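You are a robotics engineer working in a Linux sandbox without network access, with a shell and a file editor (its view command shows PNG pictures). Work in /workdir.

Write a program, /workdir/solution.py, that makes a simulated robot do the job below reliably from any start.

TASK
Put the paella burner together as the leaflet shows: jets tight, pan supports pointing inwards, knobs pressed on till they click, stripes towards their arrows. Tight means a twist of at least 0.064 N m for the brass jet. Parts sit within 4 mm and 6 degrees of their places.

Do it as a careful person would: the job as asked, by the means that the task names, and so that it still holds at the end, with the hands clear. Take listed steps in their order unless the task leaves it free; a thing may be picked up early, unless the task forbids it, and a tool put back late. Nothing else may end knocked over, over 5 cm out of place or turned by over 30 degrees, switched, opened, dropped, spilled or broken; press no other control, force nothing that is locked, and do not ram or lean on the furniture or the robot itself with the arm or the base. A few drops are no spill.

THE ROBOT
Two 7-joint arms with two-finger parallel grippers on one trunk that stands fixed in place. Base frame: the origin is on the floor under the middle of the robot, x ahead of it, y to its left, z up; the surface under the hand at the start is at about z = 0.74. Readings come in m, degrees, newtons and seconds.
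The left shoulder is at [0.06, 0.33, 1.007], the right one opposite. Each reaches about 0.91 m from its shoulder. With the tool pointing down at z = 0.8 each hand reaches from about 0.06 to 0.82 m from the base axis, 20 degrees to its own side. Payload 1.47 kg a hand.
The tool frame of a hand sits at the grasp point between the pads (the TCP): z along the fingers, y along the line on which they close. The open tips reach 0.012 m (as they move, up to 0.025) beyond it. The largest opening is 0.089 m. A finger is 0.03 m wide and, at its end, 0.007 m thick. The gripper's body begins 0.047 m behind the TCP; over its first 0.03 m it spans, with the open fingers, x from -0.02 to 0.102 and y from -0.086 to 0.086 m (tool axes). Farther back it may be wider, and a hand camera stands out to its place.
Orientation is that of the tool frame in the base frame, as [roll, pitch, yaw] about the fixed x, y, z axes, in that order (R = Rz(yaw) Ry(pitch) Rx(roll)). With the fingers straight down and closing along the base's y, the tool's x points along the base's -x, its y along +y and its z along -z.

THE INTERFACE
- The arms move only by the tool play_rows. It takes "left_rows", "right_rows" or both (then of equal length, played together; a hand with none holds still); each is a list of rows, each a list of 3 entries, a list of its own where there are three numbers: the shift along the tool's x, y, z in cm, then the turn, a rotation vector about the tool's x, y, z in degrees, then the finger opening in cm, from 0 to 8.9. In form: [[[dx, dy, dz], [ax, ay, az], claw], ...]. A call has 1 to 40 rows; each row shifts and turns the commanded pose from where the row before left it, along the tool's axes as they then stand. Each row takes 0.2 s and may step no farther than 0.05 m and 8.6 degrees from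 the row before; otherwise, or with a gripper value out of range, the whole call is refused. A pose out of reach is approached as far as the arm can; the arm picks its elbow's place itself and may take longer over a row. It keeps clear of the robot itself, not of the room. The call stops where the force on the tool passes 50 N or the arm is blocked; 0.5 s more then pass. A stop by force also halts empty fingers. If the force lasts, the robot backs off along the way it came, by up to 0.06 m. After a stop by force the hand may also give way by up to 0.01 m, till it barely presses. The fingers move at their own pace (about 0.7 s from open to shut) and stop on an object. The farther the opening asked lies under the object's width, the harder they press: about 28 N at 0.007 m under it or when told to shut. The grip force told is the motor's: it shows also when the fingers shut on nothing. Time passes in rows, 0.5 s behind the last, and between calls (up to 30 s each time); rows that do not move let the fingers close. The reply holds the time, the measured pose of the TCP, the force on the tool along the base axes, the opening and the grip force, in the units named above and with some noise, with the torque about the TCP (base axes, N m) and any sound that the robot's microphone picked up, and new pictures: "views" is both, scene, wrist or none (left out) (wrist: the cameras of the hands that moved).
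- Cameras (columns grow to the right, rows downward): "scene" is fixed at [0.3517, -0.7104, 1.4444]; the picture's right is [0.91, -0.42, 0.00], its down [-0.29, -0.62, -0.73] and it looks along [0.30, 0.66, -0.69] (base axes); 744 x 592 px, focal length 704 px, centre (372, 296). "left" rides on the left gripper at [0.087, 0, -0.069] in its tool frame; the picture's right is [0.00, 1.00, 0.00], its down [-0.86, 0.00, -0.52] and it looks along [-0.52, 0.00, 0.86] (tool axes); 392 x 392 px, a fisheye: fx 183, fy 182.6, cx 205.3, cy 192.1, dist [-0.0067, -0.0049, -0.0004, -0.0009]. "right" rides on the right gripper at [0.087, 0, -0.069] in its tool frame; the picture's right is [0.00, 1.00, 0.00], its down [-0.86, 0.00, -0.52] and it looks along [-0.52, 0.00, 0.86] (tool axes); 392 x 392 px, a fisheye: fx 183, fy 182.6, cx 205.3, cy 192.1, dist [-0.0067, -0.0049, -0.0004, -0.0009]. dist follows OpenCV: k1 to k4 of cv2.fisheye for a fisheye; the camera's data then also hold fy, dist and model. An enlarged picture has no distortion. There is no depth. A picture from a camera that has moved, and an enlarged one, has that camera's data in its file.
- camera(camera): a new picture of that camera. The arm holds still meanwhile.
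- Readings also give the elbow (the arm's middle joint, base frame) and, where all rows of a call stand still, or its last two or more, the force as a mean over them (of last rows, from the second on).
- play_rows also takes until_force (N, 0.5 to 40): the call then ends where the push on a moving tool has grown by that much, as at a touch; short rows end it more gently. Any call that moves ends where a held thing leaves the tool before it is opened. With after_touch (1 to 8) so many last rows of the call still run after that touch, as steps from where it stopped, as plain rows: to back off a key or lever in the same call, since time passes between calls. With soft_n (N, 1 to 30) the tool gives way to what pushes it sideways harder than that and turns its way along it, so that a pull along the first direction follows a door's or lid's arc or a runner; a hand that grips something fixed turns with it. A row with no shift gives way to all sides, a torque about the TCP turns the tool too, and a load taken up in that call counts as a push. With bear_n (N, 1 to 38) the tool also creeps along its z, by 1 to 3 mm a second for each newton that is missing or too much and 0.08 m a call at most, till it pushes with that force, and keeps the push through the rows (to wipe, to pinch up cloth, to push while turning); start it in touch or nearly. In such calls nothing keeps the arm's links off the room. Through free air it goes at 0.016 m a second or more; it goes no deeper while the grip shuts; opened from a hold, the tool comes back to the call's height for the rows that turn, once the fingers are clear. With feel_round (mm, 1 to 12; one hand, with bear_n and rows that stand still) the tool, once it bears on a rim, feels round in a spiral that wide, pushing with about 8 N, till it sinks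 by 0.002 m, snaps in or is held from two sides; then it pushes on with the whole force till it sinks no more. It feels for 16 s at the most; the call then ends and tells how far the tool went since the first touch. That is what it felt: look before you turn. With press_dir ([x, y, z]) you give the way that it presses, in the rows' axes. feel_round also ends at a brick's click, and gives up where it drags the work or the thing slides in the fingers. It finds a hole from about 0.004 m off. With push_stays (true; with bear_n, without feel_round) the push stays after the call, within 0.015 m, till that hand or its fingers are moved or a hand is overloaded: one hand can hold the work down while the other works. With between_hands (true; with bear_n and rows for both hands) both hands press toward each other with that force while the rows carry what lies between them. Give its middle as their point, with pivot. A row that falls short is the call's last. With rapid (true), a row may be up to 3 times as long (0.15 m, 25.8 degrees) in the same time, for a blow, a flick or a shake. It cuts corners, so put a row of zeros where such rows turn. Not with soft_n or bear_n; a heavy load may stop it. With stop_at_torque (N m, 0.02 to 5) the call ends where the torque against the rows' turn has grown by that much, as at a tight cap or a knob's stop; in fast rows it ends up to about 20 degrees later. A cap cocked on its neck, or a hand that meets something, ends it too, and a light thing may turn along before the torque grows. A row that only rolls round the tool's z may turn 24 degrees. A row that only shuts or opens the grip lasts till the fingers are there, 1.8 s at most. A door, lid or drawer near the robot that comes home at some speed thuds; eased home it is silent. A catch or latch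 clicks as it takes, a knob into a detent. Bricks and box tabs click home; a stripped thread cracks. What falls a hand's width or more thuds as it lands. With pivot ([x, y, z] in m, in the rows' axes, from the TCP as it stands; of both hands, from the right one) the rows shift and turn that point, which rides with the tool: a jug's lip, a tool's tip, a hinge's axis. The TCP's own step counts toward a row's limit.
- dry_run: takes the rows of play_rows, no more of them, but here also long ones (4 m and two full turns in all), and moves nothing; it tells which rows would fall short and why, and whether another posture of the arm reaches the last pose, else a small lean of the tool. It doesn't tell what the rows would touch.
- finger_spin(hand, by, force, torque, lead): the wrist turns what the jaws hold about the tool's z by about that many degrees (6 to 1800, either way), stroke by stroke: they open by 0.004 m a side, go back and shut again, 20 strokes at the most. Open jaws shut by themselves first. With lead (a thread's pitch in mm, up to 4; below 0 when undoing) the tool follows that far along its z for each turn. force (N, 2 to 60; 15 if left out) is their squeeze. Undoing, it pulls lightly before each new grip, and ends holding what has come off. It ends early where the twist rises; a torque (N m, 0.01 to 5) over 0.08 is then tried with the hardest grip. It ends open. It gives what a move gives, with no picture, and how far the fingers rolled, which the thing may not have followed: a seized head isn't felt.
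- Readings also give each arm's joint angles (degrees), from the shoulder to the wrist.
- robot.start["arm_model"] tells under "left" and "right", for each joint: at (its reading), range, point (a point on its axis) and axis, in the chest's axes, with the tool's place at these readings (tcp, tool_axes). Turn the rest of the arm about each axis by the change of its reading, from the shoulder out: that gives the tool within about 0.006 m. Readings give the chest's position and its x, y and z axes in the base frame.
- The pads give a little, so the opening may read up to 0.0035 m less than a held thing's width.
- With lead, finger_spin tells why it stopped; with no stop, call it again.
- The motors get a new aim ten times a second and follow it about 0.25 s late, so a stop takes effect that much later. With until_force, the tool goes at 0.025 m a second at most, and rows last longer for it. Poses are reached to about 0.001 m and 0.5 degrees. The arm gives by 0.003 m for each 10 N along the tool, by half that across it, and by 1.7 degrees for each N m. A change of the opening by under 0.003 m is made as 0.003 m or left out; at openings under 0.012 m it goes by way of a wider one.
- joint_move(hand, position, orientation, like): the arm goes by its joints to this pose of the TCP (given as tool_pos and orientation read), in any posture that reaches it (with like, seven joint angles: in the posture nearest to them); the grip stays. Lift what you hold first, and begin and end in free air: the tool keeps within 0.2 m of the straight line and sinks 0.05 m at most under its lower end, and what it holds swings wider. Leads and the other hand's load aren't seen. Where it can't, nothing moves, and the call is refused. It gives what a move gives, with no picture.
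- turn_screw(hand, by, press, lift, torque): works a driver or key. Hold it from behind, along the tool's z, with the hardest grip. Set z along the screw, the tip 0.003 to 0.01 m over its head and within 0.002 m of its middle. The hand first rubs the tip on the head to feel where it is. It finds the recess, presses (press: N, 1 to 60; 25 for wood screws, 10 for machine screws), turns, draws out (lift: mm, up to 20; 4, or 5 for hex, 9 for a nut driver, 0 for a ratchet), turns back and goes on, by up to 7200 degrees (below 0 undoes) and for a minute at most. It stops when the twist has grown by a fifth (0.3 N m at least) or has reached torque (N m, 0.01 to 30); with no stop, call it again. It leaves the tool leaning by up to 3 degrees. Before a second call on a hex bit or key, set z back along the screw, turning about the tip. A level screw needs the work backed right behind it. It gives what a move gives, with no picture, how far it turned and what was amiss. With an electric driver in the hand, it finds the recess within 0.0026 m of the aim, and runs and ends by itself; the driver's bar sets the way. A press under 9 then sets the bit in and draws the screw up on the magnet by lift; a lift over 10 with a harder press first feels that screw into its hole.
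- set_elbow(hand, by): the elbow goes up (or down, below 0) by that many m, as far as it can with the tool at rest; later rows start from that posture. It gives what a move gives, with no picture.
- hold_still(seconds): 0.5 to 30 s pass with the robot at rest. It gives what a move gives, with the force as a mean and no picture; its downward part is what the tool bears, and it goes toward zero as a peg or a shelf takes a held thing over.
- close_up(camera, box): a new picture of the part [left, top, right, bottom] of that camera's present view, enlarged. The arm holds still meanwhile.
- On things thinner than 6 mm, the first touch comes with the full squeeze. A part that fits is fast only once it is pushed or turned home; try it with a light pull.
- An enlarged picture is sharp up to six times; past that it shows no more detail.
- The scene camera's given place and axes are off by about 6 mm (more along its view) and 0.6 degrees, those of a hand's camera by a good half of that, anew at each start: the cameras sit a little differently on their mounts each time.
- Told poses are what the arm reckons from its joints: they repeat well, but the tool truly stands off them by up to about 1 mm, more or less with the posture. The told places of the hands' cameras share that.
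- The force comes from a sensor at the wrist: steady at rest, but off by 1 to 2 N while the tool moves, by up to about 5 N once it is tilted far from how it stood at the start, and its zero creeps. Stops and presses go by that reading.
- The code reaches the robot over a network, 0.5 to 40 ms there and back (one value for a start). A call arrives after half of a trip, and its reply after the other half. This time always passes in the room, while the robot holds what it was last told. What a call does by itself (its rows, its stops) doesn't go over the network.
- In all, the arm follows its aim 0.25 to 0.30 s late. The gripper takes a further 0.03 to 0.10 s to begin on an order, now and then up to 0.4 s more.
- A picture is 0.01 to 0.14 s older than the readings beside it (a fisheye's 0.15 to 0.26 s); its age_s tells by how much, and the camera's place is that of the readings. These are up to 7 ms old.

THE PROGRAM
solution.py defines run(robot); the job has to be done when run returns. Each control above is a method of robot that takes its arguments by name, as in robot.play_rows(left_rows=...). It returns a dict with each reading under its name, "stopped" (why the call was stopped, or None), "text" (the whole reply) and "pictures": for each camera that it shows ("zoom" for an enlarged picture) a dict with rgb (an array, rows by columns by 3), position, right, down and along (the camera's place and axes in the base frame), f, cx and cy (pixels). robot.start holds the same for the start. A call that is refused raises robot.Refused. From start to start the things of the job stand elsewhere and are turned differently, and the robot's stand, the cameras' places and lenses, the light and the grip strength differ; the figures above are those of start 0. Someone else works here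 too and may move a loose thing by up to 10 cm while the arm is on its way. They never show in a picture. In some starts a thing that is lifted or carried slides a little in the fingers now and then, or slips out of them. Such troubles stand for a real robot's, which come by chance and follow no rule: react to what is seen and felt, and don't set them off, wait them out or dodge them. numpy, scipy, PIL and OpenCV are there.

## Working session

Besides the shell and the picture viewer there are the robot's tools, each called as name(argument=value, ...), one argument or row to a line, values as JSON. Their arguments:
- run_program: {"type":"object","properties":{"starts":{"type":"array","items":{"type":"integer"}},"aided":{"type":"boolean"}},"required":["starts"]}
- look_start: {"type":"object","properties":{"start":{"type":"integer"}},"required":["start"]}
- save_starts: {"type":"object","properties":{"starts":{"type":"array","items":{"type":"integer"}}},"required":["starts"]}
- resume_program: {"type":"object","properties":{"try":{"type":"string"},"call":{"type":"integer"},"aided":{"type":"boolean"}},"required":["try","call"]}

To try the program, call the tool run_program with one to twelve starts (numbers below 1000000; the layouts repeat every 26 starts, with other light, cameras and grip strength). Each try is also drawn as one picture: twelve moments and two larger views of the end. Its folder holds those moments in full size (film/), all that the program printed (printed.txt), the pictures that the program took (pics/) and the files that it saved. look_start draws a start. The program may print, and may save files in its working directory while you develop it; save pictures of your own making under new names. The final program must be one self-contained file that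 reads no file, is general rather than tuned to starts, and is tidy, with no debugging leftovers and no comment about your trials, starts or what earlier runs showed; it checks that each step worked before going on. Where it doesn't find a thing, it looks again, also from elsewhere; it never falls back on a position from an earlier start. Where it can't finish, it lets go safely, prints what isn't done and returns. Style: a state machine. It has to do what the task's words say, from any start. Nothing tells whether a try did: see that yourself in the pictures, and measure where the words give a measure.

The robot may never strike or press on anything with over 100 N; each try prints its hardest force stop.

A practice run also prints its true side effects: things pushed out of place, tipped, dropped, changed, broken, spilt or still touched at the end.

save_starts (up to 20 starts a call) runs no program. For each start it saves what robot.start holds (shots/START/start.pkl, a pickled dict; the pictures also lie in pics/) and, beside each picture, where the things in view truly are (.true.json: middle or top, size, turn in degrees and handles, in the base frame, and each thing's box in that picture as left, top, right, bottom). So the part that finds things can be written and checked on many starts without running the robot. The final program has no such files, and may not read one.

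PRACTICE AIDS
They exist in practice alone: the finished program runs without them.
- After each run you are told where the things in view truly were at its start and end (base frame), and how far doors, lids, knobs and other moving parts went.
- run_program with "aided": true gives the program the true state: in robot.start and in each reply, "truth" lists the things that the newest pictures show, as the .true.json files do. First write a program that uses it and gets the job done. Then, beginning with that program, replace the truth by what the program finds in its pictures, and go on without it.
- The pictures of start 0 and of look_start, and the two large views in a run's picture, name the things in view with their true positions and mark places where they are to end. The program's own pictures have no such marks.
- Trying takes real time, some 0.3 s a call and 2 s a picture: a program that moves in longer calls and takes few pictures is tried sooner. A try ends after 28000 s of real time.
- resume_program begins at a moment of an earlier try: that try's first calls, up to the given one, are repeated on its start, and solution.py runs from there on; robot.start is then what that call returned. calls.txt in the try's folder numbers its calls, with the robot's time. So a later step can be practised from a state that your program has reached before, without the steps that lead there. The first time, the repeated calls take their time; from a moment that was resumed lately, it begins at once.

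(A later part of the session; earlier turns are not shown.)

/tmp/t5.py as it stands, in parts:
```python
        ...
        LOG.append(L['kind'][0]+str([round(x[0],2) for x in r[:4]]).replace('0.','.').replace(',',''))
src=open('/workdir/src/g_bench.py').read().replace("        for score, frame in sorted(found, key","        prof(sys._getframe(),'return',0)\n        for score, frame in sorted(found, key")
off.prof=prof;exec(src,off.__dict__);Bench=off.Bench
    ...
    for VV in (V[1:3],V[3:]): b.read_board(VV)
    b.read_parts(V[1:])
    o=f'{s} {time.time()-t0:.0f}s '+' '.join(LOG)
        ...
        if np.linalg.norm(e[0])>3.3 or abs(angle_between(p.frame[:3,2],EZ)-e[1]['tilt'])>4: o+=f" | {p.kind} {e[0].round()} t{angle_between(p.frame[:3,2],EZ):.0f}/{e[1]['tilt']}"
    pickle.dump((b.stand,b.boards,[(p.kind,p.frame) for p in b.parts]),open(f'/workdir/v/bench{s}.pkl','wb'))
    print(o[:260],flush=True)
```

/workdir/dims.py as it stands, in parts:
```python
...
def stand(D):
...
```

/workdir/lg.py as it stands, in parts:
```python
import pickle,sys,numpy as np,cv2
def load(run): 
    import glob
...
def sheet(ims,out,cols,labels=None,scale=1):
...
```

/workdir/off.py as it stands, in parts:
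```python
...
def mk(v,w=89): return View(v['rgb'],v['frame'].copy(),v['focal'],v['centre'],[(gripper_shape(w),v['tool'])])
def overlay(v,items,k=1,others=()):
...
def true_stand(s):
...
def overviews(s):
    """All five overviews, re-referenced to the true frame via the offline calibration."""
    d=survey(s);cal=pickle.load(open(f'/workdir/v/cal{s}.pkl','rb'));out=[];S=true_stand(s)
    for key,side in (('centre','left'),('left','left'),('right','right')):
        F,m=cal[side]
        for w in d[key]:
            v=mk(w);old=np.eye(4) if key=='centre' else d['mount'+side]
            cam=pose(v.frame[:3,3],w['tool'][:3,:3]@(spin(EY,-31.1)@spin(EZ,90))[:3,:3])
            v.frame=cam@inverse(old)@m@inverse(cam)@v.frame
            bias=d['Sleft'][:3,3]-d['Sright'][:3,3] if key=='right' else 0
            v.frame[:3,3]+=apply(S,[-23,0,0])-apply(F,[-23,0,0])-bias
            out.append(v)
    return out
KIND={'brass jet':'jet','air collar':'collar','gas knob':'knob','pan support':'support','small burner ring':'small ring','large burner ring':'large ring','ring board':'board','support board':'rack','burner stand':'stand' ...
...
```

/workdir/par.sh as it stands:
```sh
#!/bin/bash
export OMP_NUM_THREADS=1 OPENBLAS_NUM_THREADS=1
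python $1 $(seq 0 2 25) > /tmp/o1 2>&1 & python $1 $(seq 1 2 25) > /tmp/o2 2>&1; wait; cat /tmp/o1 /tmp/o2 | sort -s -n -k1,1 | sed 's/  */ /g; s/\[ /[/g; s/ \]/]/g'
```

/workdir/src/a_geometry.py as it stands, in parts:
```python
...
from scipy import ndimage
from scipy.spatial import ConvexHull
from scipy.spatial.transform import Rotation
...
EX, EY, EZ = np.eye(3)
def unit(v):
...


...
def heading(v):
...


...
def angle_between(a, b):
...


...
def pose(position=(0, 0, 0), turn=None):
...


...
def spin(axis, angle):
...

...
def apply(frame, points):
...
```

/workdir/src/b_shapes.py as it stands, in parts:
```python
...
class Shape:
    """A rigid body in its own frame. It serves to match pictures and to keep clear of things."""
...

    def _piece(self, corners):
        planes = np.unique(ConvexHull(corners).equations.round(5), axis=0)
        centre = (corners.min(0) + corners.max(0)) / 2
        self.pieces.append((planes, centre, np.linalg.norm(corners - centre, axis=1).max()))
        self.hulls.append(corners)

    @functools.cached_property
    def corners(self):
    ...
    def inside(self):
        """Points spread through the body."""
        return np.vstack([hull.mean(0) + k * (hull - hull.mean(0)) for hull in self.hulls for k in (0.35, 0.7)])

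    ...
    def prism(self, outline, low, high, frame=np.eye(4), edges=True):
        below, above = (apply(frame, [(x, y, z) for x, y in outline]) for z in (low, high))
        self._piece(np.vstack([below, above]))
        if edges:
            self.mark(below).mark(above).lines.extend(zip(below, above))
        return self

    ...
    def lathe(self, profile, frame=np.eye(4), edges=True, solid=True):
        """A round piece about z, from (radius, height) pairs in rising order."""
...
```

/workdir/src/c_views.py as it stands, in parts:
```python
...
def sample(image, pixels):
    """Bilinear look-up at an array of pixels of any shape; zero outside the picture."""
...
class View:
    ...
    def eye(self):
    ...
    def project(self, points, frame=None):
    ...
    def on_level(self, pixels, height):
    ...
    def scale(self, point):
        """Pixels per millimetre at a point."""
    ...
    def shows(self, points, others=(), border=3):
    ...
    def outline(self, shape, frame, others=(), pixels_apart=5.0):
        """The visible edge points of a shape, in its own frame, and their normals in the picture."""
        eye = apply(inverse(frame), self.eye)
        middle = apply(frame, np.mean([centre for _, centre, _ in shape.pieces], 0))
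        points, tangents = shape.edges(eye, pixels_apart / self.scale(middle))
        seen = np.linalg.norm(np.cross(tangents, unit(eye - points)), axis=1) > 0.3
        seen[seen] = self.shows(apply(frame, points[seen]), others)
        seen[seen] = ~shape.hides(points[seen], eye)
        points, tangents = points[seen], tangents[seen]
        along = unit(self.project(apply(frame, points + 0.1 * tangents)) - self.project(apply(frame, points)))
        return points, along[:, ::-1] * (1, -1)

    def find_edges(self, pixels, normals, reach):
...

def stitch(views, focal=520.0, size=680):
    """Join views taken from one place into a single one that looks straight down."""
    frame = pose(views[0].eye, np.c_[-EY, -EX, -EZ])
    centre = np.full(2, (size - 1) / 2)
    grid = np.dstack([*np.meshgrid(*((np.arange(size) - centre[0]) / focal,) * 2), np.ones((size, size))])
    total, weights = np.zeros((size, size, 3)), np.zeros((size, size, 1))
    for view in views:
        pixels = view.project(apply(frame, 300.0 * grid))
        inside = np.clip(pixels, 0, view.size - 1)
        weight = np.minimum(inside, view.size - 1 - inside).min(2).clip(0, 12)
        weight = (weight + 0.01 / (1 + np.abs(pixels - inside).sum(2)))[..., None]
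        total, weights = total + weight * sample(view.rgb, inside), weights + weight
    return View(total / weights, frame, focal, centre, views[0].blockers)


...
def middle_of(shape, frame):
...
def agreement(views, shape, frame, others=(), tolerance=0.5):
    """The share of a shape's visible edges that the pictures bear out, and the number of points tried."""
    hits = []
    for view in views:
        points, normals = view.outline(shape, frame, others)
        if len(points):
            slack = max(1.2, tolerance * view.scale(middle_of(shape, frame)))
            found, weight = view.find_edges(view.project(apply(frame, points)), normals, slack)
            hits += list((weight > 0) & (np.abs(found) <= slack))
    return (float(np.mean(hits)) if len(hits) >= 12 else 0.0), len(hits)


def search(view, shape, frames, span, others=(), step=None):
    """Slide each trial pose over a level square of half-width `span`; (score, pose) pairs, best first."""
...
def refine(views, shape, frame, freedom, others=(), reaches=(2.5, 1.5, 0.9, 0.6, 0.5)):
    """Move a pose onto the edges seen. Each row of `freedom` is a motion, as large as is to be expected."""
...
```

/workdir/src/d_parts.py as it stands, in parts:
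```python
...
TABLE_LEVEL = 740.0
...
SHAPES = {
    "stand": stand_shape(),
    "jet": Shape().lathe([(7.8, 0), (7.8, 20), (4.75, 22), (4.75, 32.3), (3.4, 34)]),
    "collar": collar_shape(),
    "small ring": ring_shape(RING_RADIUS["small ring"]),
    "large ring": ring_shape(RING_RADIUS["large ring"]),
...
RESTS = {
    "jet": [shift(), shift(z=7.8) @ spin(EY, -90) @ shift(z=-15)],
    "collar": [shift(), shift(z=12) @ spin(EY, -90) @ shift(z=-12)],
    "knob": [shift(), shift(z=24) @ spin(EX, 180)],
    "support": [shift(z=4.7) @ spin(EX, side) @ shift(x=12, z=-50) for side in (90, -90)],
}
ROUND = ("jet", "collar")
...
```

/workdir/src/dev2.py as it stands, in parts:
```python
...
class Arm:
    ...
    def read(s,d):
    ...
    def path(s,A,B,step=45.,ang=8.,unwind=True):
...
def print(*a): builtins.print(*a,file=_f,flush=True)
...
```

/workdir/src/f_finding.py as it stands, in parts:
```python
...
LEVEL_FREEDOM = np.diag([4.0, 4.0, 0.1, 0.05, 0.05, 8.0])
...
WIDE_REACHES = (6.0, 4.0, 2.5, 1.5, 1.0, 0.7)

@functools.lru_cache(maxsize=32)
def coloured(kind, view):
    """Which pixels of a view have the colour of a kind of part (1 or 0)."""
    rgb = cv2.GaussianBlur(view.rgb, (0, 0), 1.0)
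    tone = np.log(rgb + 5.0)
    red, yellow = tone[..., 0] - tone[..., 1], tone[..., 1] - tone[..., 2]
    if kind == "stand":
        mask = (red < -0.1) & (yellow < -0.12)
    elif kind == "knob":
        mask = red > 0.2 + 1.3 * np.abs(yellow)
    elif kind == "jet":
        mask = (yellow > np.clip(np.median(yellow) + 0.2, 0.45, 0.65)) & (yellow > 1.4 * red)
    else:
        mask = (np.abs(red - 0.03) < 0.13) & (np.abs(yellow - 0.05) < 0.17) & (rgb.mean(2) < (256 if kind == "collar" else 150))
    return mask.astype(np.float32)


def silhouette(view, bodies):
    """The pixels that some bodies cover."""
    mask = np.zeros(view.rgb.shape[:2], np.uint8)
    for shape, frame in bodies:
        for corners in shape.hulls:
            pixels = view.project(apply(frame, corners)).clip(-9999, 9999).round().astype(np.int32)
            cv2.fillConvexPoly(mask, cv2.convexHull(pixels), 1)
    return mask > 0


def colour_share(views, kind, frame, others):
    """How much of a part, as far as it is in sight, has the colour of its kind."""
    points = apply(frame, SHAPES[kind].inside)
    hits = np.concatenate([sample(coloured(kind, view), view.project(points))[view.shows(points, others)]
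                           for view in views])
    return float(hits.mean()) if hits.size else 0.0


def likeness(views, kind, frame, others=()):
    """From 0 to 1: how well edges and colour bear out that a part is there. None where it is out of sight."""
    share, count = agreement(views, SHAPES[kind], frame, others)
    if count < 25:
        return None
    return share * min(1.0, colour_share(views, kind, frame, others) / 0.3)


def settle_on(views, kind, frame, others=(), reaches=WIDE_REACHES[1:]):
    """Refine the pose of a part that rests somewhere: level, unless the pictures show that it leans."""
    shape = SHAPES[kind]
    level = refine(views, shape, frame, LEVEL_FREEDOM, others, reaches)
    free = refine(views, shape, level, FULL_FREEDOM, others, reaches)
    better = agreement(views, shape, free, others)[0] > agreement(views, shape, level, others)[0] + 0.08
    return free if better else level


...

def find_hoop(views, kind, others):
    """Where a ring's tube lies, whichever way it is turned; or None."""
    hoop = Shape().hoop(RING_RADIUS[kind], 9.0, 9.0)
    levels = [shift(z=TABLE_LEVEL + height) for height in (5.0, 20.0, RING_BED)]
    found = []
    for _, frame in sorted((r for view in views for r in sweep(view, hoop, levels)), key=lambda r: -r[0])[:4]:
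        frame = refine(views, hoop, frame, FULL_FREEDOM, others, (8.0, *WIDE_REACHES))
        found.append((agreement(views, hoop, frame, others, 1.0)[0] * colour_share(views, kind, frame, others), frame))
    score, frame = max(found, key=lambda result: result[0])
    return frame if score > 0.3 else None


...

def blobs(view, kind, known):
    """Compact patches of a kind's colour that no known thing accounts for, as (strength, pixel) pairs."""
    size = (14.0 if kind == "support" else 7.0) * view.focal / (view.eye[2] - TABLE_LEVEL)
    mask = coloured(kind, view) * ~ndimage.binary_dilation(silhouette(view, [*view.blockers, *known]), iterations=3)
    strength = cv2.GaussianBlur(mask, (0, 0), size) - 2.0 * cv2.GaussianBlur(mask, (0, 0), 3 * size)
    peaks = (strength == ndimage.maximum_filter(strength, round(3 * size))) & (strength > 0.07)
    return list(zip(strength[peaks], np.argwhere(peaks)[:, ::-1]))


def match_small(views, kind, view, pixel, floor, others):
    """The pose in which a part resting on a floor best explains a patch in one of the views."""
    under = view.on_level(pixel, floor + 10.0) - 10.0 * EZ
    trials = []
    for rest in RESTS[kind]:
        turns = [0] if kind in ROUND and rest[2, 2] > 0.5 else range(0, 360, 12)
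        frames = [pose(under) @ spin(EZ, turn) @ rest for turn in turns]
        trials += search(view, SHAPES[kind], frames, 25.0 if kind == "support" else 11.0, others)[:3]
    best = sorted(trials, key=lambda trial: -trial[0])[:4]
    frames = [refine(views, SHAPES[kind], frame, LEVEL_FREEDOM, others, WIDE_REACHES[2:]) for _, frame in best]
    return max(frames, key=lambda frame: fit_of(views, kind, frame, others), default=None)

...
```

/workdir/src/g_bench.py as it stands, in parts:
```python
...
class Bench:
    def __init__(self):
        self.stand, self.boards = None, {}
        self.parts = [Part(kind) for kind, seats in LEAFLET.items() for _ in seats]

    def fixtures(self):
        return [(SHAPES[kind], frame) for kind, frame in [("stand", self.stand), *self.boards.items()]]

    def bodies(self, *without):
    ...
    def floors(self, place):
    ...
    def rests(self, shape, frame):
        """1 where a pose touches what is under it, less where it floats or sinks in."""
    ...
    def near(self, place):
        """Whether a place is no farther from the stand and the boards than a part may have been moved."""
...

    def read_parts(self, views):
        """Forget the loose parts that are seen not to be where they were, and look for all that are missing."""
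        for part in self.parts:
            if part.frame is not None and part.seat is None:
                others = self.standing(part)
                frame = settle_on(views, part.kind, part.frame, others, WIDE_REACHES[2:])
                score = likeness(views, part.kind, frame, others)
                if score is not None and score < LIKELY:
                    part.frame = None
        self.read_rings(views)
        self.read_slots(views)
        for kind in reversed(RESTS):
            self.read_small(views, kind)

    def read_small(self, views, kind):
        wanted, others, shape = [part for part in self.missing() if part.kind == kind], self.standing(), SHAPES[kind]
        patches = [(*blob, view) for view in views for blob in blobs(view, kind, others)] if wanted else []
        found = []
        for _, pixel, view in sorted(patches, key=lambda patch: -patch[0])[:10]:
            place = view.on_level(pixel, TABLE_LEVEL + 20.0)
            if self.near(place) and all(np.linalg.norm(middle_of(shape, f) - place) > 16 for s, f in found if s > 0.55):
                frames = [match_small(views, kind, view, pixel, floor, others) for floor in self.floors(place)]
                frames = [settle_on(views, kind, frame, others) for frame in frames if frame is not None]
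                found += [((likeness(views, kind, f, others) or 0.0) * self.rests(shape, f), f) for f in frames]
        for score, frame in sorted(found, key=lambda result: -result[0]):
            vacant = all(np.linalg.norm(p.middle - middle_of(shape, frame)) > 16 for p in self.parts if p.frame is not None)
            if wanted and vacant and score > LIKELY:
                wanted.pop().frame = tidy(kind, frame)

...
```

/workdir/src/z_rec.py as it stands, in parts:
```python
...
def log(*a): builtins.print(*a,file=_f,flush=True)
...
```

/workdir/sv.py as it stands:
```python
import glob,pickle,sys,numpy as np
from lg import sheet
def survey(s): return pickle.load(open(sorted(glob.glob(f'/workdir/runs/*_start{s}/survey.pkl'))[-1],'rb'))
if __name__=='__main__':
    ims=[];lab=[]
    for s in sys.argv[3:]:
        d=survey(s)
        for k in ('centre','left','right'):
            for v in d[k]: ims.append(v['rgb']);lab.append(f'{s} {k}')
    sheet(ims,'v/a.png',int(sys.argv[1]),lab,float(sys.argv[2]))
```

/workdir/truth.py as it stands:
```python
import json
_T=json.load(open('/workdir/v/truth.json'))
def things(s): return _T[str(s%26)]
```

View /workdir/v/a.png

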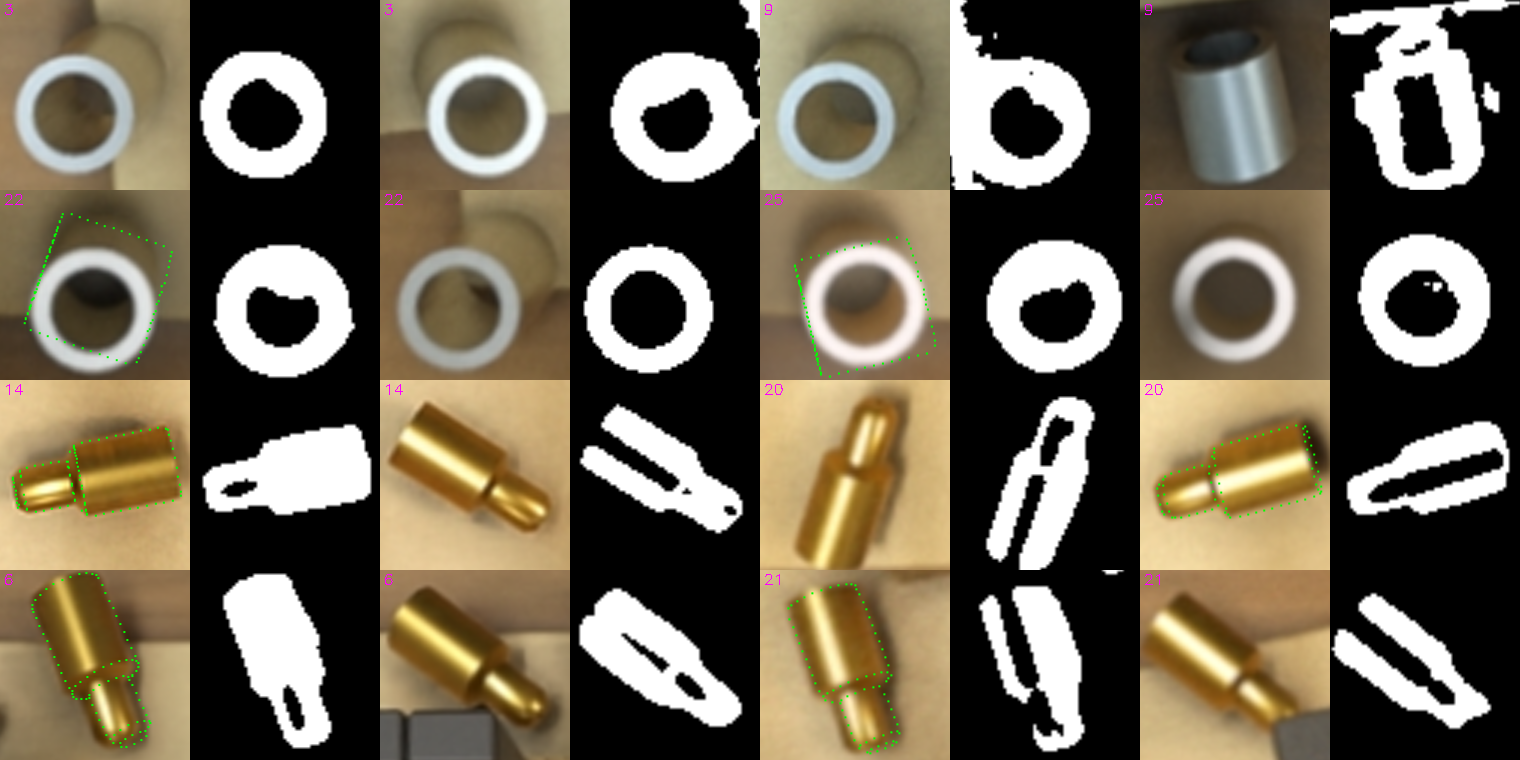

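```bash
cd /workdir; python - <<'E'
s=open('/workdir/src/f_finding.py').read()
a=s.index('@functools.lru_cache(maxsize=32)');b=s.index('def silhouette(')
s=s[:a]+'''@functools.lru_cache(maxsize=32)
def coloured(kind, view):
    """Which pixels of a view have the colour of a kind of part (1 or 0)."""
    rgb = cv2.GaussianBlur(view.rgb, (0, 0), 1.0)
    tone = np.log(rgb + 5.0)
    red, yellow = tone[..., 0] - tone[..., 1], tone[..., 1] - tone[..., 2]
    shrink = (view.eye[2] - TABLE_LEVEL) / view.focal / 3.0
    ground = cv2.medianBlur(cv2.resize(rgb, None, fx=shrink, fy=shrink, interpolation=cv2.INTER_AREA).astype(np.uint8), 21)
    rise = tone - np.log(cv2.resize(ground, rgb.shape[1::-1]) + 5.0)
    if kind == "stand":
        mask = (red < -0.1) & (yellow < -0.12)
    elif kind == "knob":
        mask = red > 0.2 + 1.3 * np.abs(yellow)
    elif kind == "jet":
        mask = (yellow > 0.4) & (yellow > 1.3 * red) & (rise[..., 1] - rise[..., 2] > 0.17)
    elif kind == "collar":
        mask = (np.abs(red + yellow) < 0.32) & (np.abs(rise[..., 0] - rise[..., 2]) > 0.16)
    else:
        mask = (np.abs(red) < 0.17) & (np.abs(yellow - 0.05) < 0.2) & (rgb.mean(2) < 150) & (np.abs(rise).max(2) > 0.3)
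    return mask.astype(np.float32)


'''+s[b:]
a=s.index('def colour_share(');b=s.index('def settle_on(')
s=s[:a]+'''def colour_share(views, kind, frame, others):
    """How much more of its kind's colour a part has, as far as it is in sight, than the fringe round it."""
    shape, inner, outer = SHAPES[kind], [], []
    points = apply(frame, shape.inside)
    for view in views:
        seen = view.shows(points, others)
        if seen.any():
            apart = cv2.distanceTransform((~silhouette(view, [(shape, frame)])).astype(np.uint8), cv2.DIST_L2, 3)
            inner += list(sample(coloured(kind, view), view.project(points[seen])))
            outer += list(coloured(kind, view)[np.abs(apart / view.scale(points[0]) - 4.5) < 2.0])
    return max(0.0, float(np.mean(inner) - np.mean(outer))) if inner and outer else 0.0


def likeness(views, kind, frame, others=()):
    """From 0 to 1: how well edges and colour bear out that a part is there. None where it is out of sight."""
    share, count = agreement(views, SHAPES[kind], frame, others, tolerance=0.9)
    if count < 25:
        return None
    return share * min(1.0, colour_share(views, kind, frame, others) / (0.25 if kind == "collar" else 0.45))


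'''+s[b:]
a=s.index('def blobs(')
s=s[:a]+'''def blobs(view, kind, known):
    """Patches of a kind's colour that no known thing accounts for, as (strength, pixel) pairs."""
    size = (14.0 if kind == "support" else 8.0) * view.focal / (view.eye[2] - TABLE_LEVEL)
    mask = coloured(kind, view) * ~ndimage.binary_dilation(silhouette(view, [*view.blockers, *known]), iterations=3)
    strength = cv2.GaussianBlur(mask, (0, 0), size) - cv2.GaussianBlur(mask, (0, 0), 3 * size)
    peaks = (strength == ndimage.maximum_filter(strength, round(2.5 * size))) & (strength > 0.1)
    return list(zip(strength[peaks], np.argwhere(peaks)[:, ::-1]))


def match_small(views, kind, view, pixel, floor, others):
    """The poses, one for each way of resting on a floor, that best explain a patch in one of the views."""
    under, shape, poses = view.on_level(pixel, floor + 14.0) - 14.0 * EZ, SHAPES[kind], []
    for rest in RESTS[kind]:
        turns = [0] if kind in ROUND and rest[2, 2] > 0.5 else range(0, 360, 12)
        frames = [pose(under) @ spin(EZ, turn) @ rest for turn in turns]
        trials = search(view, shape, frames, 25.0 if kind == "support" else 14.0, others)[:3]
        frames = [refine(views, shape, frame, LEVEL_FREEDOM, others, WIDE_REACHES[2:]) for _, frame in trials]
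        poses += sorted(frames, key=lambda frame: likeness(views, kind, frame, others) or 0.0)[-1:]
    return poses
'''
open('/workdir/src/f_finding.py','w').write(s)
s=open('/workdir/src/g_bench.py').read()
a=s.index("        found = []\n        for _, pixel, view");b=s.index("        for score, frame in sorted(found")
s=s[:a]+'''        patches = [patch for patch in patches if self.near(patch[2].on_level(patch[1], TABLE_LEVEL))]
        found = []
        for _, pixel, view in sorted(patches, key=lambda patch: -patch[0])[:12]:
            place = view.on_level(pixel, TABLE_LEVEL + 22.0)
            if all(np.linalg.norm(middle_of(shape, frame) - place) > 16 for score, frame in found if score > 0.6):
                frames = [f for floor in self.floors(place) for f in match_small(views, kind, view, pixel, floor, others)]
                frames += [settle_on(views, kind, frame, others) for frame in frames if len(self.floors(place)) > 1]
                found += [((likeness(views, kind, f, others) or 0.0) * self.rests(shape, f), f) for f in frames]
'''+s[b:]
open('/workdir/src/g_bench.py','w').write(s)
s=open('/workdir/src/d_parts.py').read()
s=s.replace('''"jet": Shape().lathe([(7.8, 0), (7.8, 20), (4.75, 22), (4.75, 32.3), (3.4, 34)]),''','''"jet": Shape().lathe([(7.8, 0), (7.8, 20), (4.75, 22), (4.6, 33.6)]),''')
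open('/workdir/src/d_parts.py','w').write(s)
s=open('/workdir/src/b_shapes.py').read()
s=s.replace('''        return np.vstack([hull.mean(0) + k * (hull - hull.mean(0)) for hull in self.hulls for k in (0.35, 0.7)])''','''        return np.vstack([hull.mean(0) + k * (hull - hull.mean(0)) for hull in self.hulls for k in (0.5, 0.85)])''')
open('/workdir/src/b_shapes.py','w').write(s)
E
./par.sh /tmp/t5.py
```

```text
0 18s k[.86 .83 .27 .17] c[.65 .47 .46 .25] j[.7 .61 .43 .37] | collar [340. -161. -10.] t90/0
1 20s k[.83 .8] c[.92 .85 .65 .61] j[.83 .51 .38 .36] | jet [14. 6. -4.] t90/75
2 17s k[.9 .86 .32 .14] c[.73 .72 .56 .56] j[.65 .58 .4 .31] | collar [-173. -600. -10.] t90/0
3 15s k[.83 .81 .14] c[.69 .62 .59 .41] j[.62 .45 .35 .34] | collar [-68. -585. -10.] t90/0 | collar [-62. -153. -10.] t90/0 MISSING small ring
4 17s k[.72 .66] c[.83 .81 .65 .63] j[.68 .55 .47 .37] | collar [-69. -187. -10.] t90/0 | collar [-121. -497. -10.] t90/0
5 21s k[.85 .76 .23] c[.91 .78 .78 .51] j[.61 .6 .45 .36]
6 18s k[.89 .81] c[.87 .86 .62 .6] j[.51 .49 .39 .37]
7 18s k[.85 .84 .35 .3] c[.91 .83 .62 .58] j[.71 .6 .39 .36]
8 17s k[.88 .84] c[.77 .65 .64 .63] j[.51 .48 .34 .33] | collar [384. -170. -10.] t90/0
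9 18s k[.92 .77 .21] c[.82 .72 .69 .53] j[.66 .55 .48 .39] | collar [-6. 4. 1.] t90/90 | collar [-71. -637. 1.] t90/90
10 18s k[.89 .81 .45] c[.75 .65 .64 .62] j[.71 .62 .46 .33] | collar [-5. 2. 1.] t90/90 | collar [-114. -663. -10.] t90/0
11 21s k[.75 .7 .2] c[.89 .72 .63 .49] j[.56 .54 .37 .36]
12 19s k[.88 .86 .28 .17] c[.8 .66 .63 .6] j[.67 .64 .48 .38] | collar [-38. -562. 1.] t90/90
13 17s k[.87 .81 .42] c[.81 .68 .66 .64] j[.67 .63 .38 .34] | collar [-105. -600. -10.] t90/0
14 18s k[.92 .9 .19 .17] c[.84 .69 .63 .59] j[.6 .5 .36 .32] | collar [-151. -500. -10.] t90/0
15 21s k[.84 .73 .24 .2] c[.85 .77 .69 .68] j[.68 .64 .41 .38] | collar [-51. -521. 1.] t90/90
16 21s k[.74 .7 .26 .17] c[.84 .81 .65 .47] j[.65 .56 .41 .35] | collar [-3. -4. 1.] t90/90
17 22s k[.91 .83 .06] c[.76 .67 .62 .53] j[.67 .66 .61 .41] | jet [15. 904. -10.] t90/90 | collar [-4. -2. 1.] t90/90 | collar [-170. -603. -10.] t90/0
18 20s k[.78 .77 .28 .19] c[.87 .69 .55 .5] j[.62 .55 .48 .47] | collar [-116. -629. -10.] t90/0
19 20s k[.82 .76 .24 .14] c[.67 .67 .64 .49] j[.61 .56 .4 .38] | collar [-4. 1. 1.] t90/90 | collar [-43. -244. 1.] t90/90
20 20s k[.79 .76 .31 .14] c[.9 .69 .66 .55] j[.45 .45 .43 .34] | jet [-63. 518. -10.] t90/90
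21 20s k[.85 .69] c[.8 .75 .73 .7] j[.59 .45 .41 .33] | support [-1. 3. -0.] t1/1 | knob [-3. 2. 0.] t0/0
22 19s k[.95 .87 .25 .21] c[.81 .68 .64 .53] j[.63 .63 .43 .37] | collar [-70. -63. -10.] t90/0 | collar [-83. -180. -10.] t90/0
23 24s k[.85 .75 .32 .3] c[.91 .89 .75 .56] j[.57 .51 .43 .39]
24 22s k[.88 .75 .26 .25] c[.84 .7 .63 .58] j[.54 .46 .45 .4] | jet [160. 821. -10.] t90/90 | collar [-5. -1. 1.] t90/90
25 21s k[.81 .73 .23 .19] c[.67 .61 .61 .59] j[.65 .56 .48 .43] | collar [1. -0. 0.] t90/0 | collar [-83. -1. -10.] t90/0
```

```bash
cd /workdir; python - <<'E'
s=open('/workdir/src/f_finding.py').read()
s=s.replace('''        mask = (np.abs(red + yellow) < 0.32) & (np.abs(rise[..., 0] - rise[..., 2]) > 0.16)
''','''        mask = ((np.abs(red + yellow) < 0.32) & (np.abs(rise[..., 0] - rise[..., 2]) > 0.16)
                & (rgb.mean(2) > 0.6 * np.median(ground)) & (rise[..., 2] > 0.15))
''')
s=s.replace("return frame if score > 0.3 else None","return frame if score > 0.15 else None")
open('/workdir/src/f_finding.py','w').write(s)
s=open('/workdir/src/c_views.py').read()
s=s.replace("hits += list((weight > 0) & (np.abs(found) <= slack))","hits += list(np.minimum(weight / 0.55, 1.0) * (np.abs(found) <= slack))")
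open('/workdir/src/c_views.py','w').write(s)
E
./par.sh /tmp/t5.py
```

```text
0 22s k[.86 .82 .27 .16] c[.65 .5 .41 .4] j[.7 .61 .41 .37] | collar [340. -161. -10.] t90/0
1 24s k[.83 .8] c[.92 .85 .41 .34] j[.83 .51 .37 .35] | jet [14. 6. -4.] t90/75
2 18s k[.9 .86 .32 .14] c[.87 .72 .56 .45] j[.65 .58 .37 .3]
3 22s k[.83 .81 .13] c[.82 .69 .41 .39] j[.62 .45 .34 .33] | collar [-62. -153. -10.] t90/0
4 16s k[.71 .66] c[.66 .62 .56 .35] j[.68 .55 .47 .37] | collar [0. 0. -0.] t90/0
5 20s k[.85 .76 .22] c[.9 .78 .44 .41] j[.61 .6 .45 .35]
6 18s k[.89 .81] c[.87 .86 .39 .0] j[.51 .49 .36 .36]
7 19s k[.85 .84 .35 .29] c[.91 .83 .49 .48] j[.71 .6 .39 .36]
8 17s k[.88 .84] c[.77 .63 .63 .53] j[.51 .48 .33 .33]
9 19s k[.92 .77 .21] c[.65 .53 .4 .34] j[.66 .55 .48 .37] | collar [433. -198. -10.] t90/0 | collar [-6. 3. 1.] t90/90
10 18s k[.88 .81 .45] c[.64 .62 .55 .46] j[.71 .62 .46 .28] | collar [-5. 2. 1.] t90/90
11 18s k[.75 .7 .2] c[.92 .71 .43 .39] j[.56 .54 .36 .35]
12 17s k[.88 .86 .28 .17] c[.67 .6 .53 .45] j[.67 .64 .34 .33] | collar [-2. -12. 1.] t90/90
13 19s k[.87 .81 .42] c[.81 .71 .62 .46] j[.67 .63 .37 .23] | collar [-106. -151. -10.] t90/0
14 20s k[.92 .9 .19 .17] c[.84 .67 .62 .61] j[.6 .5 .36 .31] | collar [-151. -500. -10.] t90/0
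15 23s k[.83 .73 .24 .2] c[.85 .66 .51 .46] j[.68 .64 .41 .38] | collar [-5. 1. 1.] t90/90
16 20s k[.74 .7 .26 .17] c[.84 .75 .65 .46] j[.65 .56 .39 .34] | collar [-3. -3. 1.] t90/90
17 22s k[.91 .83 .06] c[.76 .64 .5 .38] j[.67 .66 .61 .36] | jet [15. 904. -10.] t90/90 | collar [-4. -2. 1.] t90/90 | collar [-171. -603. -10.] t90/0
18 18s k[.78 .77 .28 .19] c[.86 .78 .56 .51] j[.62 .55 .48 .47]
19 19s k[.82 .75 .24 .14] c[.84 .66 .45 .41] j[.61 .56 .39 .38] | collar [-4. 1. 1.] t90/90
20 23s k[.79 .75 .31 .14] c[.89 .78 .65 .52] j[.45 .43 .41 .32] | collar [-85. -627. -10.] t90/0
21 19s k[.84 .69] c[.8 .75 .74 .67] j[.59 .45 .41 .32] | support [-1. 3. -0.] t1/1 | knob [-3. 2. 0.] t0/0
22 21s k[.94 .87 .25 .2] c[.84 .81 .61 .42] j[.63 .63 .41 .33] | collar [-82. -179. -10.] t90/0
23 20s k[.85 .75 .32 .3] c[.91 .88 .51 .43] j[.57 .51 .43 .37]
24 20s k[.88 .75 .26 .25] c[.7 .47 .47 .27] j[.54 .46 .45 .4] | jet [160. 821. -10.] t90/90 | collar [377. -504. -10.] t90/0 | collar [-5. -1. 1.] t90/90
25 18s k[.81 .73 .23 .19] c[.61 .56 .53 .5] j[.65 .56 .43 .41]
```

```bash
cd /workdir; cat > /tmp/t6.py <<'E'
import sys; sys.path.insert(0,'/workdir')
from off import *
ims=[];lab=[]
for s,kind in [(s,'collar') for s in (0,3,4,9,13,14,17,20,22,24,12)]+[(17,'jet'),(24,'jet'),(1,'jet')]:
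    V=overviews(s)[1:];_,_,P=pickle.load(open(f'/workdir/v/bench{s}.pkl','rb'))
    for k,f in P:
        if k!=kind: continue
        c=middle_of(SHAPES[k],f)
        t=min((t for t in true_things(s) if KIND.get(t['name'])==k),key=lambda t:np.linalg.norm(np.array(t['centre'])*1000-c))
        if np.linalg.norm(np.array(t['centre'])*1000-c)<5.5 and abs(angle_between(f[:3,2],EZ)-t['tilt'])<9: continue
        v=min(V,key=lambda v:np.linalg.norm(v.eye[:2]-c[:2]));u=v.project(c)
        o=overlay(v,[(SHAPES[k],f)],2)
        cut=lambda im:cv2.getRectSubPix(im,(180,180),tuple((u*2).tolist()))
        m=cv2.resize((coloured(kind,v)*255).astype(np.uint8),None,fx=2,fy=2)
        ims+=[cut(o),cut(m)];lab+=[s,'']
sheet(ims,'v/a.png',10,lab,1)
E
python /tmp/t6.py
```

```text
(no output)
```

View /workdir/v/a.png

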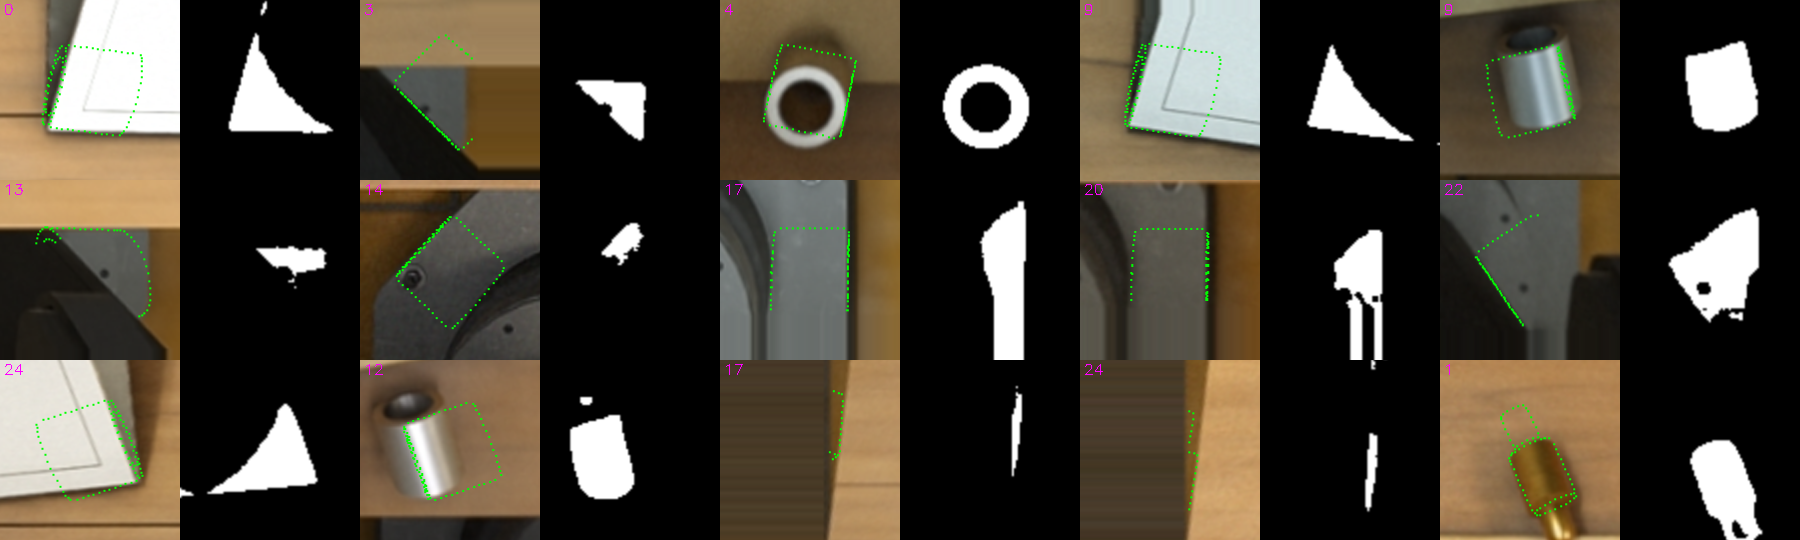

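```bash
cd /workdir; python - <<'E'
s=open('/workdir/src/c_views.py').read()
s=s.replace('''        along = unit(self.project(apply(frame, points + 0.1 * tangents)) - self.project(apply(frame, points)))
        return points, along[:, ::-1] * (1, -1)
''','''        pixels = self.project(apply(frame, points))
        along = unit(self.project(apply(frame, points + 0.1 * tangents)) - pixels)
        even = np.ones(len(points), bool)
        for a, b in sorted(cKDTree(pixels).query_pairs(0.5 * pixels_apart)):
            even[b] &= not even[a]
        return points[even], along[even, ::-1] * (1, -1)
''')
s=s.replace('''def stitch(views, focal=520.0, size=680):''','''def stitch(views, focal=520.0, size=630):''')
open('/workdir/src/c_views.py','w').write(s)
s=open('/workdir/src/a_geometry.py').read()
s=s.replace("import ConvexHull","import ConvexHull, cKDTree")
open('/workdir/src/a_geometry.py','w').write(s)
s=open('/workdir/src/f_finding.py').read()
s=s.replace("np.mean(inner) - np.mean(outer)","np.mean(inner) - 2.0 * np.mean(outer)")
s=s.replace('''        poses += sorted(frames, key=lambda frame: likeness(views, kind, frame, others) or 0.0)[-1:]
''','''        poses += sorted(frames, key=lambda frame: agreement(views, shape, frame, others, 0.9)[0]
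                        + colour_share(views, kind, frame, others))[-1:]
''').replace("span, others)[:3]","span, others)[:4]").replace("14.0, others)[:3]","14.0, others)[:4]")
s=s.replace("    if count < 25:","    if count < 20:")
open('/workdir/src/f_finding.py','w').write(s)
s=open('/workdir/off.py').read()
s=s.replace("v=mk(w);old","v=mk({**w,'rgb':w['rgb'][25:-25,25:-25],'centre':w['centre']-25});old")
open('/workdir/off.py','w').write(s)
E
./par.sh /tmp/t5.py
```

```text
0 20s k[.86 .81 .48 .17] c[.7 .5 .47 .37] j[.71 .65 .61 .42] | collar [332. -496. -10.] t90/0
1 21s k[.87 .79] c[.92 .91 .48 .48] j[.9 .48 .45 .35] | jet [-59. 390. -10.] t90/90
2 17s k[.88 .88 .3 .27] c[.87 .73 .53 .34] j[.65 .6 .31 .28]
3 20s k[.85 .79 .2] c[.81 .49 .47 .45] j[.65 .61 .36 .33] | collar [415. -467. -10.] t90/0 MISSING small ring
4 15s k[.7 .65] c[.66 .58 .46 .4] j[.67 .55 .27 .26]
5 18s k[.86 .83] c[.89 .83 .42 .41] j[.68 .67 .38 .32]
6 16s k[.91 .82] c[.87 .85 .27] j[.56 .52 .4 .35]
7 17s k[.87 .82 .13] c[.89 .88 .55 .43] j[.76 .62 .35 .29]
8 17s k[.85 .83] c[.75 .65 .57 .55] j[.56 .51 .33 .27]
9 22s k[.91 .8] c[.77 .71 .37 .29] j[.72 .62 .48 .34] | collar [433. -197. -10.] t90/0
10 16s k[.89 .82 .02 .0] c[.67 .58 .58 .52] j[.76 .66 .26 .23]
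11 16s k[.79 .75] c[.85 .73 .43 .32] j[.61 .49 .38 .37]
12 16s k[.9 .78 .3 .26] c[.65 .49 .46 .41] j[.69 .61 .3 .26] | collar [389. -129. -10.] t90/0
13 16s k[.86 .85] c[.84 .66 .51 .41] j[.73 .64 .35 .31]
14 14s k[.91 .9] c[.85 .65 .41 .21] j[.67 .63 .32 .26] | large ring [-0. 1. 3.] t2/4
15 22s k[.82 .67 .19 .18] c[.91 .59 .53 .42] j[.67 .59 .38 .31]
16 20s k[.69 .63 .26] c[.8 .62 .4 .39] j[.68 .57 .27 .26] | collar [-2. -3. 1.] t90/90
17 21s k[.88 .84] c[.71 .58 .45 .41] j[.69 .65 .32 .22] | collar [357. -92. -10.] t90/0
18 17s k[.78 .73 .24] c[.91 .87 .52 .5] j[.64 .6 .33 .26]
19 18s k[.8 .79 .24 .18] c[.91 .6 .45 .38] j[.71 .6 .3 .2]
20 19s k[.83 .79 .22 .21] c[.92 .68 .43 .37] j[.62 .5 .45 .29]
21 23s k[.83 .7] c[.79 .74 .53 .38] j[.56 .51 .4 .39] | jet [2. 2. -10.] t90/90 | support [-1. 3. -0.] t1/1 | knob [-3. 1. 0.] t0/0
22 22s k[.92 .92] c[.85 .59 .48 .42] j[.73 .69 .36 .33]
23 20s k[.82 .73 .23] c[.9 .89 .49 .44] j[.64 .55 .31 .29]
24 24s k[.89 .79 .36 .18] c[.82 .48 .46 .44] j[.57 .5 .32 .32] | collar [374. -435. -10.] t90/0
25 20s k[.83 .73 .41 .21] c[.59 .55 .49 .35] j[.6 .54 .48 .39]
```

```bash
cd /workdir; python - <<'E'
import sys; sys.path.insert(0,'/workdir')
from off import *
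for s in (0,1,6,9,17,23,24):
    t=[t for t in true_things(s) if 'leaf' in t['name']][0];S=true_stand(s)
    print(s,t['centre'],t['size'],t['yaw'],t['tilt'],t['foot_top_z'],S[:2,3],round(heading(S[:3,0])))
A=np.array([[*(np.array(t['centre'][:2])*1000-true_stand(s)[:2,3]),t['yaw']] for s in range(26) for t in true_things(s) if 'leaf' in t['name']]);print(A.min(0),A.max(0))
sheet([overviews(s)[i].rgb.astype(np.uint8) for s,i in ((23,0),(23,4),(23,2),(6,0))],'v/a.png',4,None,.6)
E
```

```text
0 [0.979, -0.021, 0.873] [0.42, 0.193, 0.265] -91.0 0 [0.74, 1.005] [680.  -33.4] -1
1 [1.003, -0.036, 0.873] [0.42, 0.193, 0.265] -86.0 0 [0.74, 1.005] [721.  -12.4] -1
6 [0.983, 0.138, 0.873] [0.42, 0.193, 0.265] -91.0 0 [0.74, 1.005] [628.  130.4] 1
9 [1.041, 0.141, 0.873] [0.42, 0.193, 0.265] -98.0 0 [0.74, 1.005] [733.  123.2] 3
17 [1.038, 0.085, 0.873] [0.42, 0.193, 0.265] -92.0 0 [0.74, 1.005] [716.   85.2] 3
23 [0.949, 0.074, 0.873] [0.42, 0.193, 0.265] -92.0 0 [0.74, 1.005] [667.  75.] 0
24 [0.931, 0.085, 0.873] [0.42, 0.193, 0.265] -84.0 0 [0.74, 1.005] [629.9  75.4] -4
[260.  -23.6 -98. ] [365.   26.4 -82. ]
```

View /workdir/v/a.png

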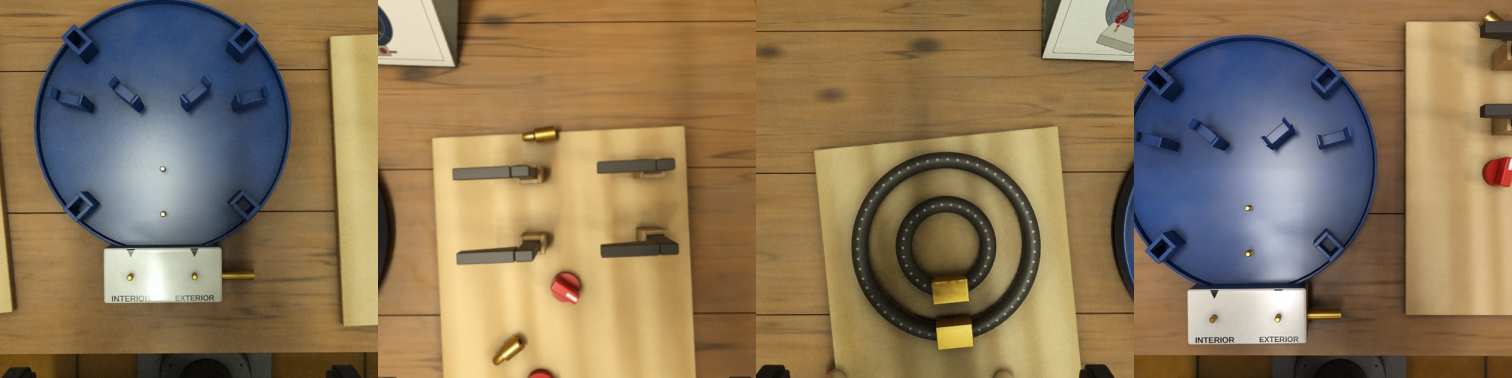

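```bash
cd /workdir; python - <<'E'
s=open('/workdir/src/f_finding.py').read()
s=s.replace('''    return max(0.0, float(np.mean(inner) - 2.0 * np.mean(outer))) if inner and outer else 0.0
''','''    return max(0.0, float(np.mean(inner) - 2.0 * np.mean(outer or [0]))) if inner else 0.0
''').replace('''        seen = view.shows(points, others)
        if seen.any():
''','''        seen = view.shows(points, others)
        inner += list(sample(coloured(kind, view), view.project(points))[seen])
        if seen.any() and kind in RESTS:
''').replace('''            inner += list(sample(coloured(kind, view), view.project(points[seen])))
''','')
s=s.replace('''def find_hoop(''','''def find_leaflet(views, known, beyond):
    """A body that takes in the leaflet, which leans back on its easel farther off than `beyond`; or None."""
    feet = []
    for view in views:
        tone = np.log(cv2.GaussianBlur(view.rgb, (0, 0), 2.0) + 5.0)
        paper = (np.abs(tone[..., 0] - tone[..., 2]) < 0.27) & (tone[..., 2] > np.median(tone[..., 2]))
        paper &= ~ndimage.binary_dilation(silhouette(view, [*view.blockers, *known]), iterations=12)
        paper = ndimage.minimum_filter(ndimage.maximum_filter(paper, 5), 47)
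        feet += [foot for foot in view.on_level(np.argwhere(paper)[::5, ::-1], TABLE_LEVEL) if foot[0] > beyond]
    if not feet:
        return None
    feet = np.vstack([np.array(feet) + (x, y, 0) for x in (-24, 100) for y in (-24, 24)])
    feet = feet[ConvexHull(feet[:, :2]).vertices]
    return Shape().hull(np.vstack([feet, feet + np.outer(5.0 + 1.7 * (feet[:, 0] - feet[:, 0].min()), EZ)]))


def find_hoop(''')
open('/workdir/src/f_finding.py','w').write(s)
s=open('/workdir/src/b_shapes.py').read()
s=s.replace("def _piece(","def hull(").replace("self._piece(","self.hull(").replace("        self.hulls.append(corners)\n","        self.hulls.append(corners)\n        return self\n")
open('/workdir/src/b_shapes.py','w').write(s)
s=open('/workdir/src/g_bench.py').read()
s=s.replace("self.stand, self.boards = None, {}","self.stand, self.boards, self.leaflet = None, {}, None")
s=s.replace('''        return [(SHAPES[kind], frame) for kind, frame in [("stand", self.stand), *self.boards.items()]]
''','''        bodies = [(SHAPES[kind], frame) for kind, frame in [("stand", self.stand), *self.boards.items()]]
        return bodies + [(self.leaflet, np.eye(4))] * (self.leaflet is not None)
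''')
s=s.replace('''    def read_parts(''','''    def read_leaflet(self, views):
        self.leaflet = self.leaflet or find_leaflet(views, self.fixtures(), self.stand[0, 3] + 100.0)

    def read_parts(''')
s=s.replace("LEAFLET","STEPS")
open('/workdir/src/g_bench.py','w').write(s)
s=open('/tmp/t5.py').read()
s=s.replace("    b.read_parts(V[1:])","""    b.read_leaflet(V[1:]);b.read_parts(V[1:])
    t=[t for t in T if 'leaf' in t['name']][0];c=np.array(t['centre'])*1000
    LOG.append('noleaf' if b.leaflet is None else 'L%d,%d,%d'%(b.leaflet.corners[:,0].min()-c[0]+96,b.leaflet.corners[:,1].min()-c[1],b.leaflet.corners[:,1].max()-c[1]))""").replace("pickle.dump((b.stand,b.boards,","pickle.dump((b.stand,(b.boards,b.leaflet and b.leaflet.corners),").replace("r[:4]","r[:3]")
open('/tmp/t5.py','w').write(s)
E
./par.sh /tmp/t5.py
```

```text
0 20s k[.86 .81] c[.7 .3 .28] j[.71 .65 .61] L-12,-205,212 MISSING collar
1 20s k[.87 .79] c[.92 .91 .16] j[.9 .48 .45] L-18,-214,199 | jet [-59. 390. -10.] t90/90
2 14s k[.88 .88] c[.87 .73] j[.65 .6 .31] L-20,-214,216
3 25s k[.85 .79] c[.83 .81 .3] j[.65 .61 .36] L-17,-219,202
4 18s k[.7 .65] c[.66 .58] j[.67 .55 .27] L-10,-210,207
5 21s k[.86 .83] c[.89 .83 .33] j[.68 .67 .32] L-18,-217,199
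6 19s k[.91 .82] c[.87 .85 .27] j[.56 .52 .4] noleaf
7 18s k[.87 .82] c[.89 .88 .43] j[.76 .62 .35] L-16,-218,202
8 18s k[.85 .83] c[.75 .65 .57] j[.56 .51 .33] L-8,-213,212
9 26s k[.91 .8] c[.71 .29 .19] j[.72 .62 .48] L-33,-189,226 MISSING collar
10 16s k[.89 .82] c[.67 .58] j[.76 .66 .26] L-20,-218,203
11 17s k[.79 .75] c[.85 .73] j[.61 .49 .38] L-24,-219,197
12 15s k[.9 .78] c[.65 .46] j[.69 .61 .3] L-11,-205,212 | collar [1. -3. 1.] t90/90
13 18s k[.86 .85] c[.84 .66 .14] j[.73 .64 .35] L-8,-216,207
14 16s k[.91 .9] c[.85 .65 .21] j[.67 .63 .32] L-19,81,202 | large ring [-0. 1. 3.] t2/4
15 26s k[.82 .67] c[.91 .59 .4] j[.67 .59 .38] L-33,-201,195
16 20s k[.69 .63] c[.8 .62 .14] j[.68 .57 .27] L-11,-211,205 | collar [-2. -3. 1.] t90/90
17 25s k[.88 .84] c[.71 .32 .3] j[.69 .65 .32] L-13,-206,215 MISSING collar
18 19s k[.78 .73] c[.91 .87 .11] j[.64 .6 .33] L-8,-217,209
19 17s k[.8 .79] c[.91 .6 .22] j[.71 .6 .3] L-8,-217,209
20 21s k[.83 .79] c[.92 .68 .2] j[.62 .5 .45] L-9,-203,210
21 28s k[.83 .7] c[.79 .74 .53] j[.56 .51 .4] noleaf | jet [2. 2. -10.] t90/90 | support [-1. 3. -0.] t1/1 | knob [-3. 1. 0.] t0/0
22 25s k[.92 .92] c[.85 .59 .24] j[.73 .69 .36] L-17,-217,202
23 20s k[.82 .73] c[.9 .89] j[.64 .55 .31] L-14,-202,212
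24 29s k[.89 .79] c[.82 .79 .26] j[.57 .5 .32] L-24,-222,197
25 19s k[.83 .73] c[.59 .55] j[.6 .54 .48] L-11,-210,210
```

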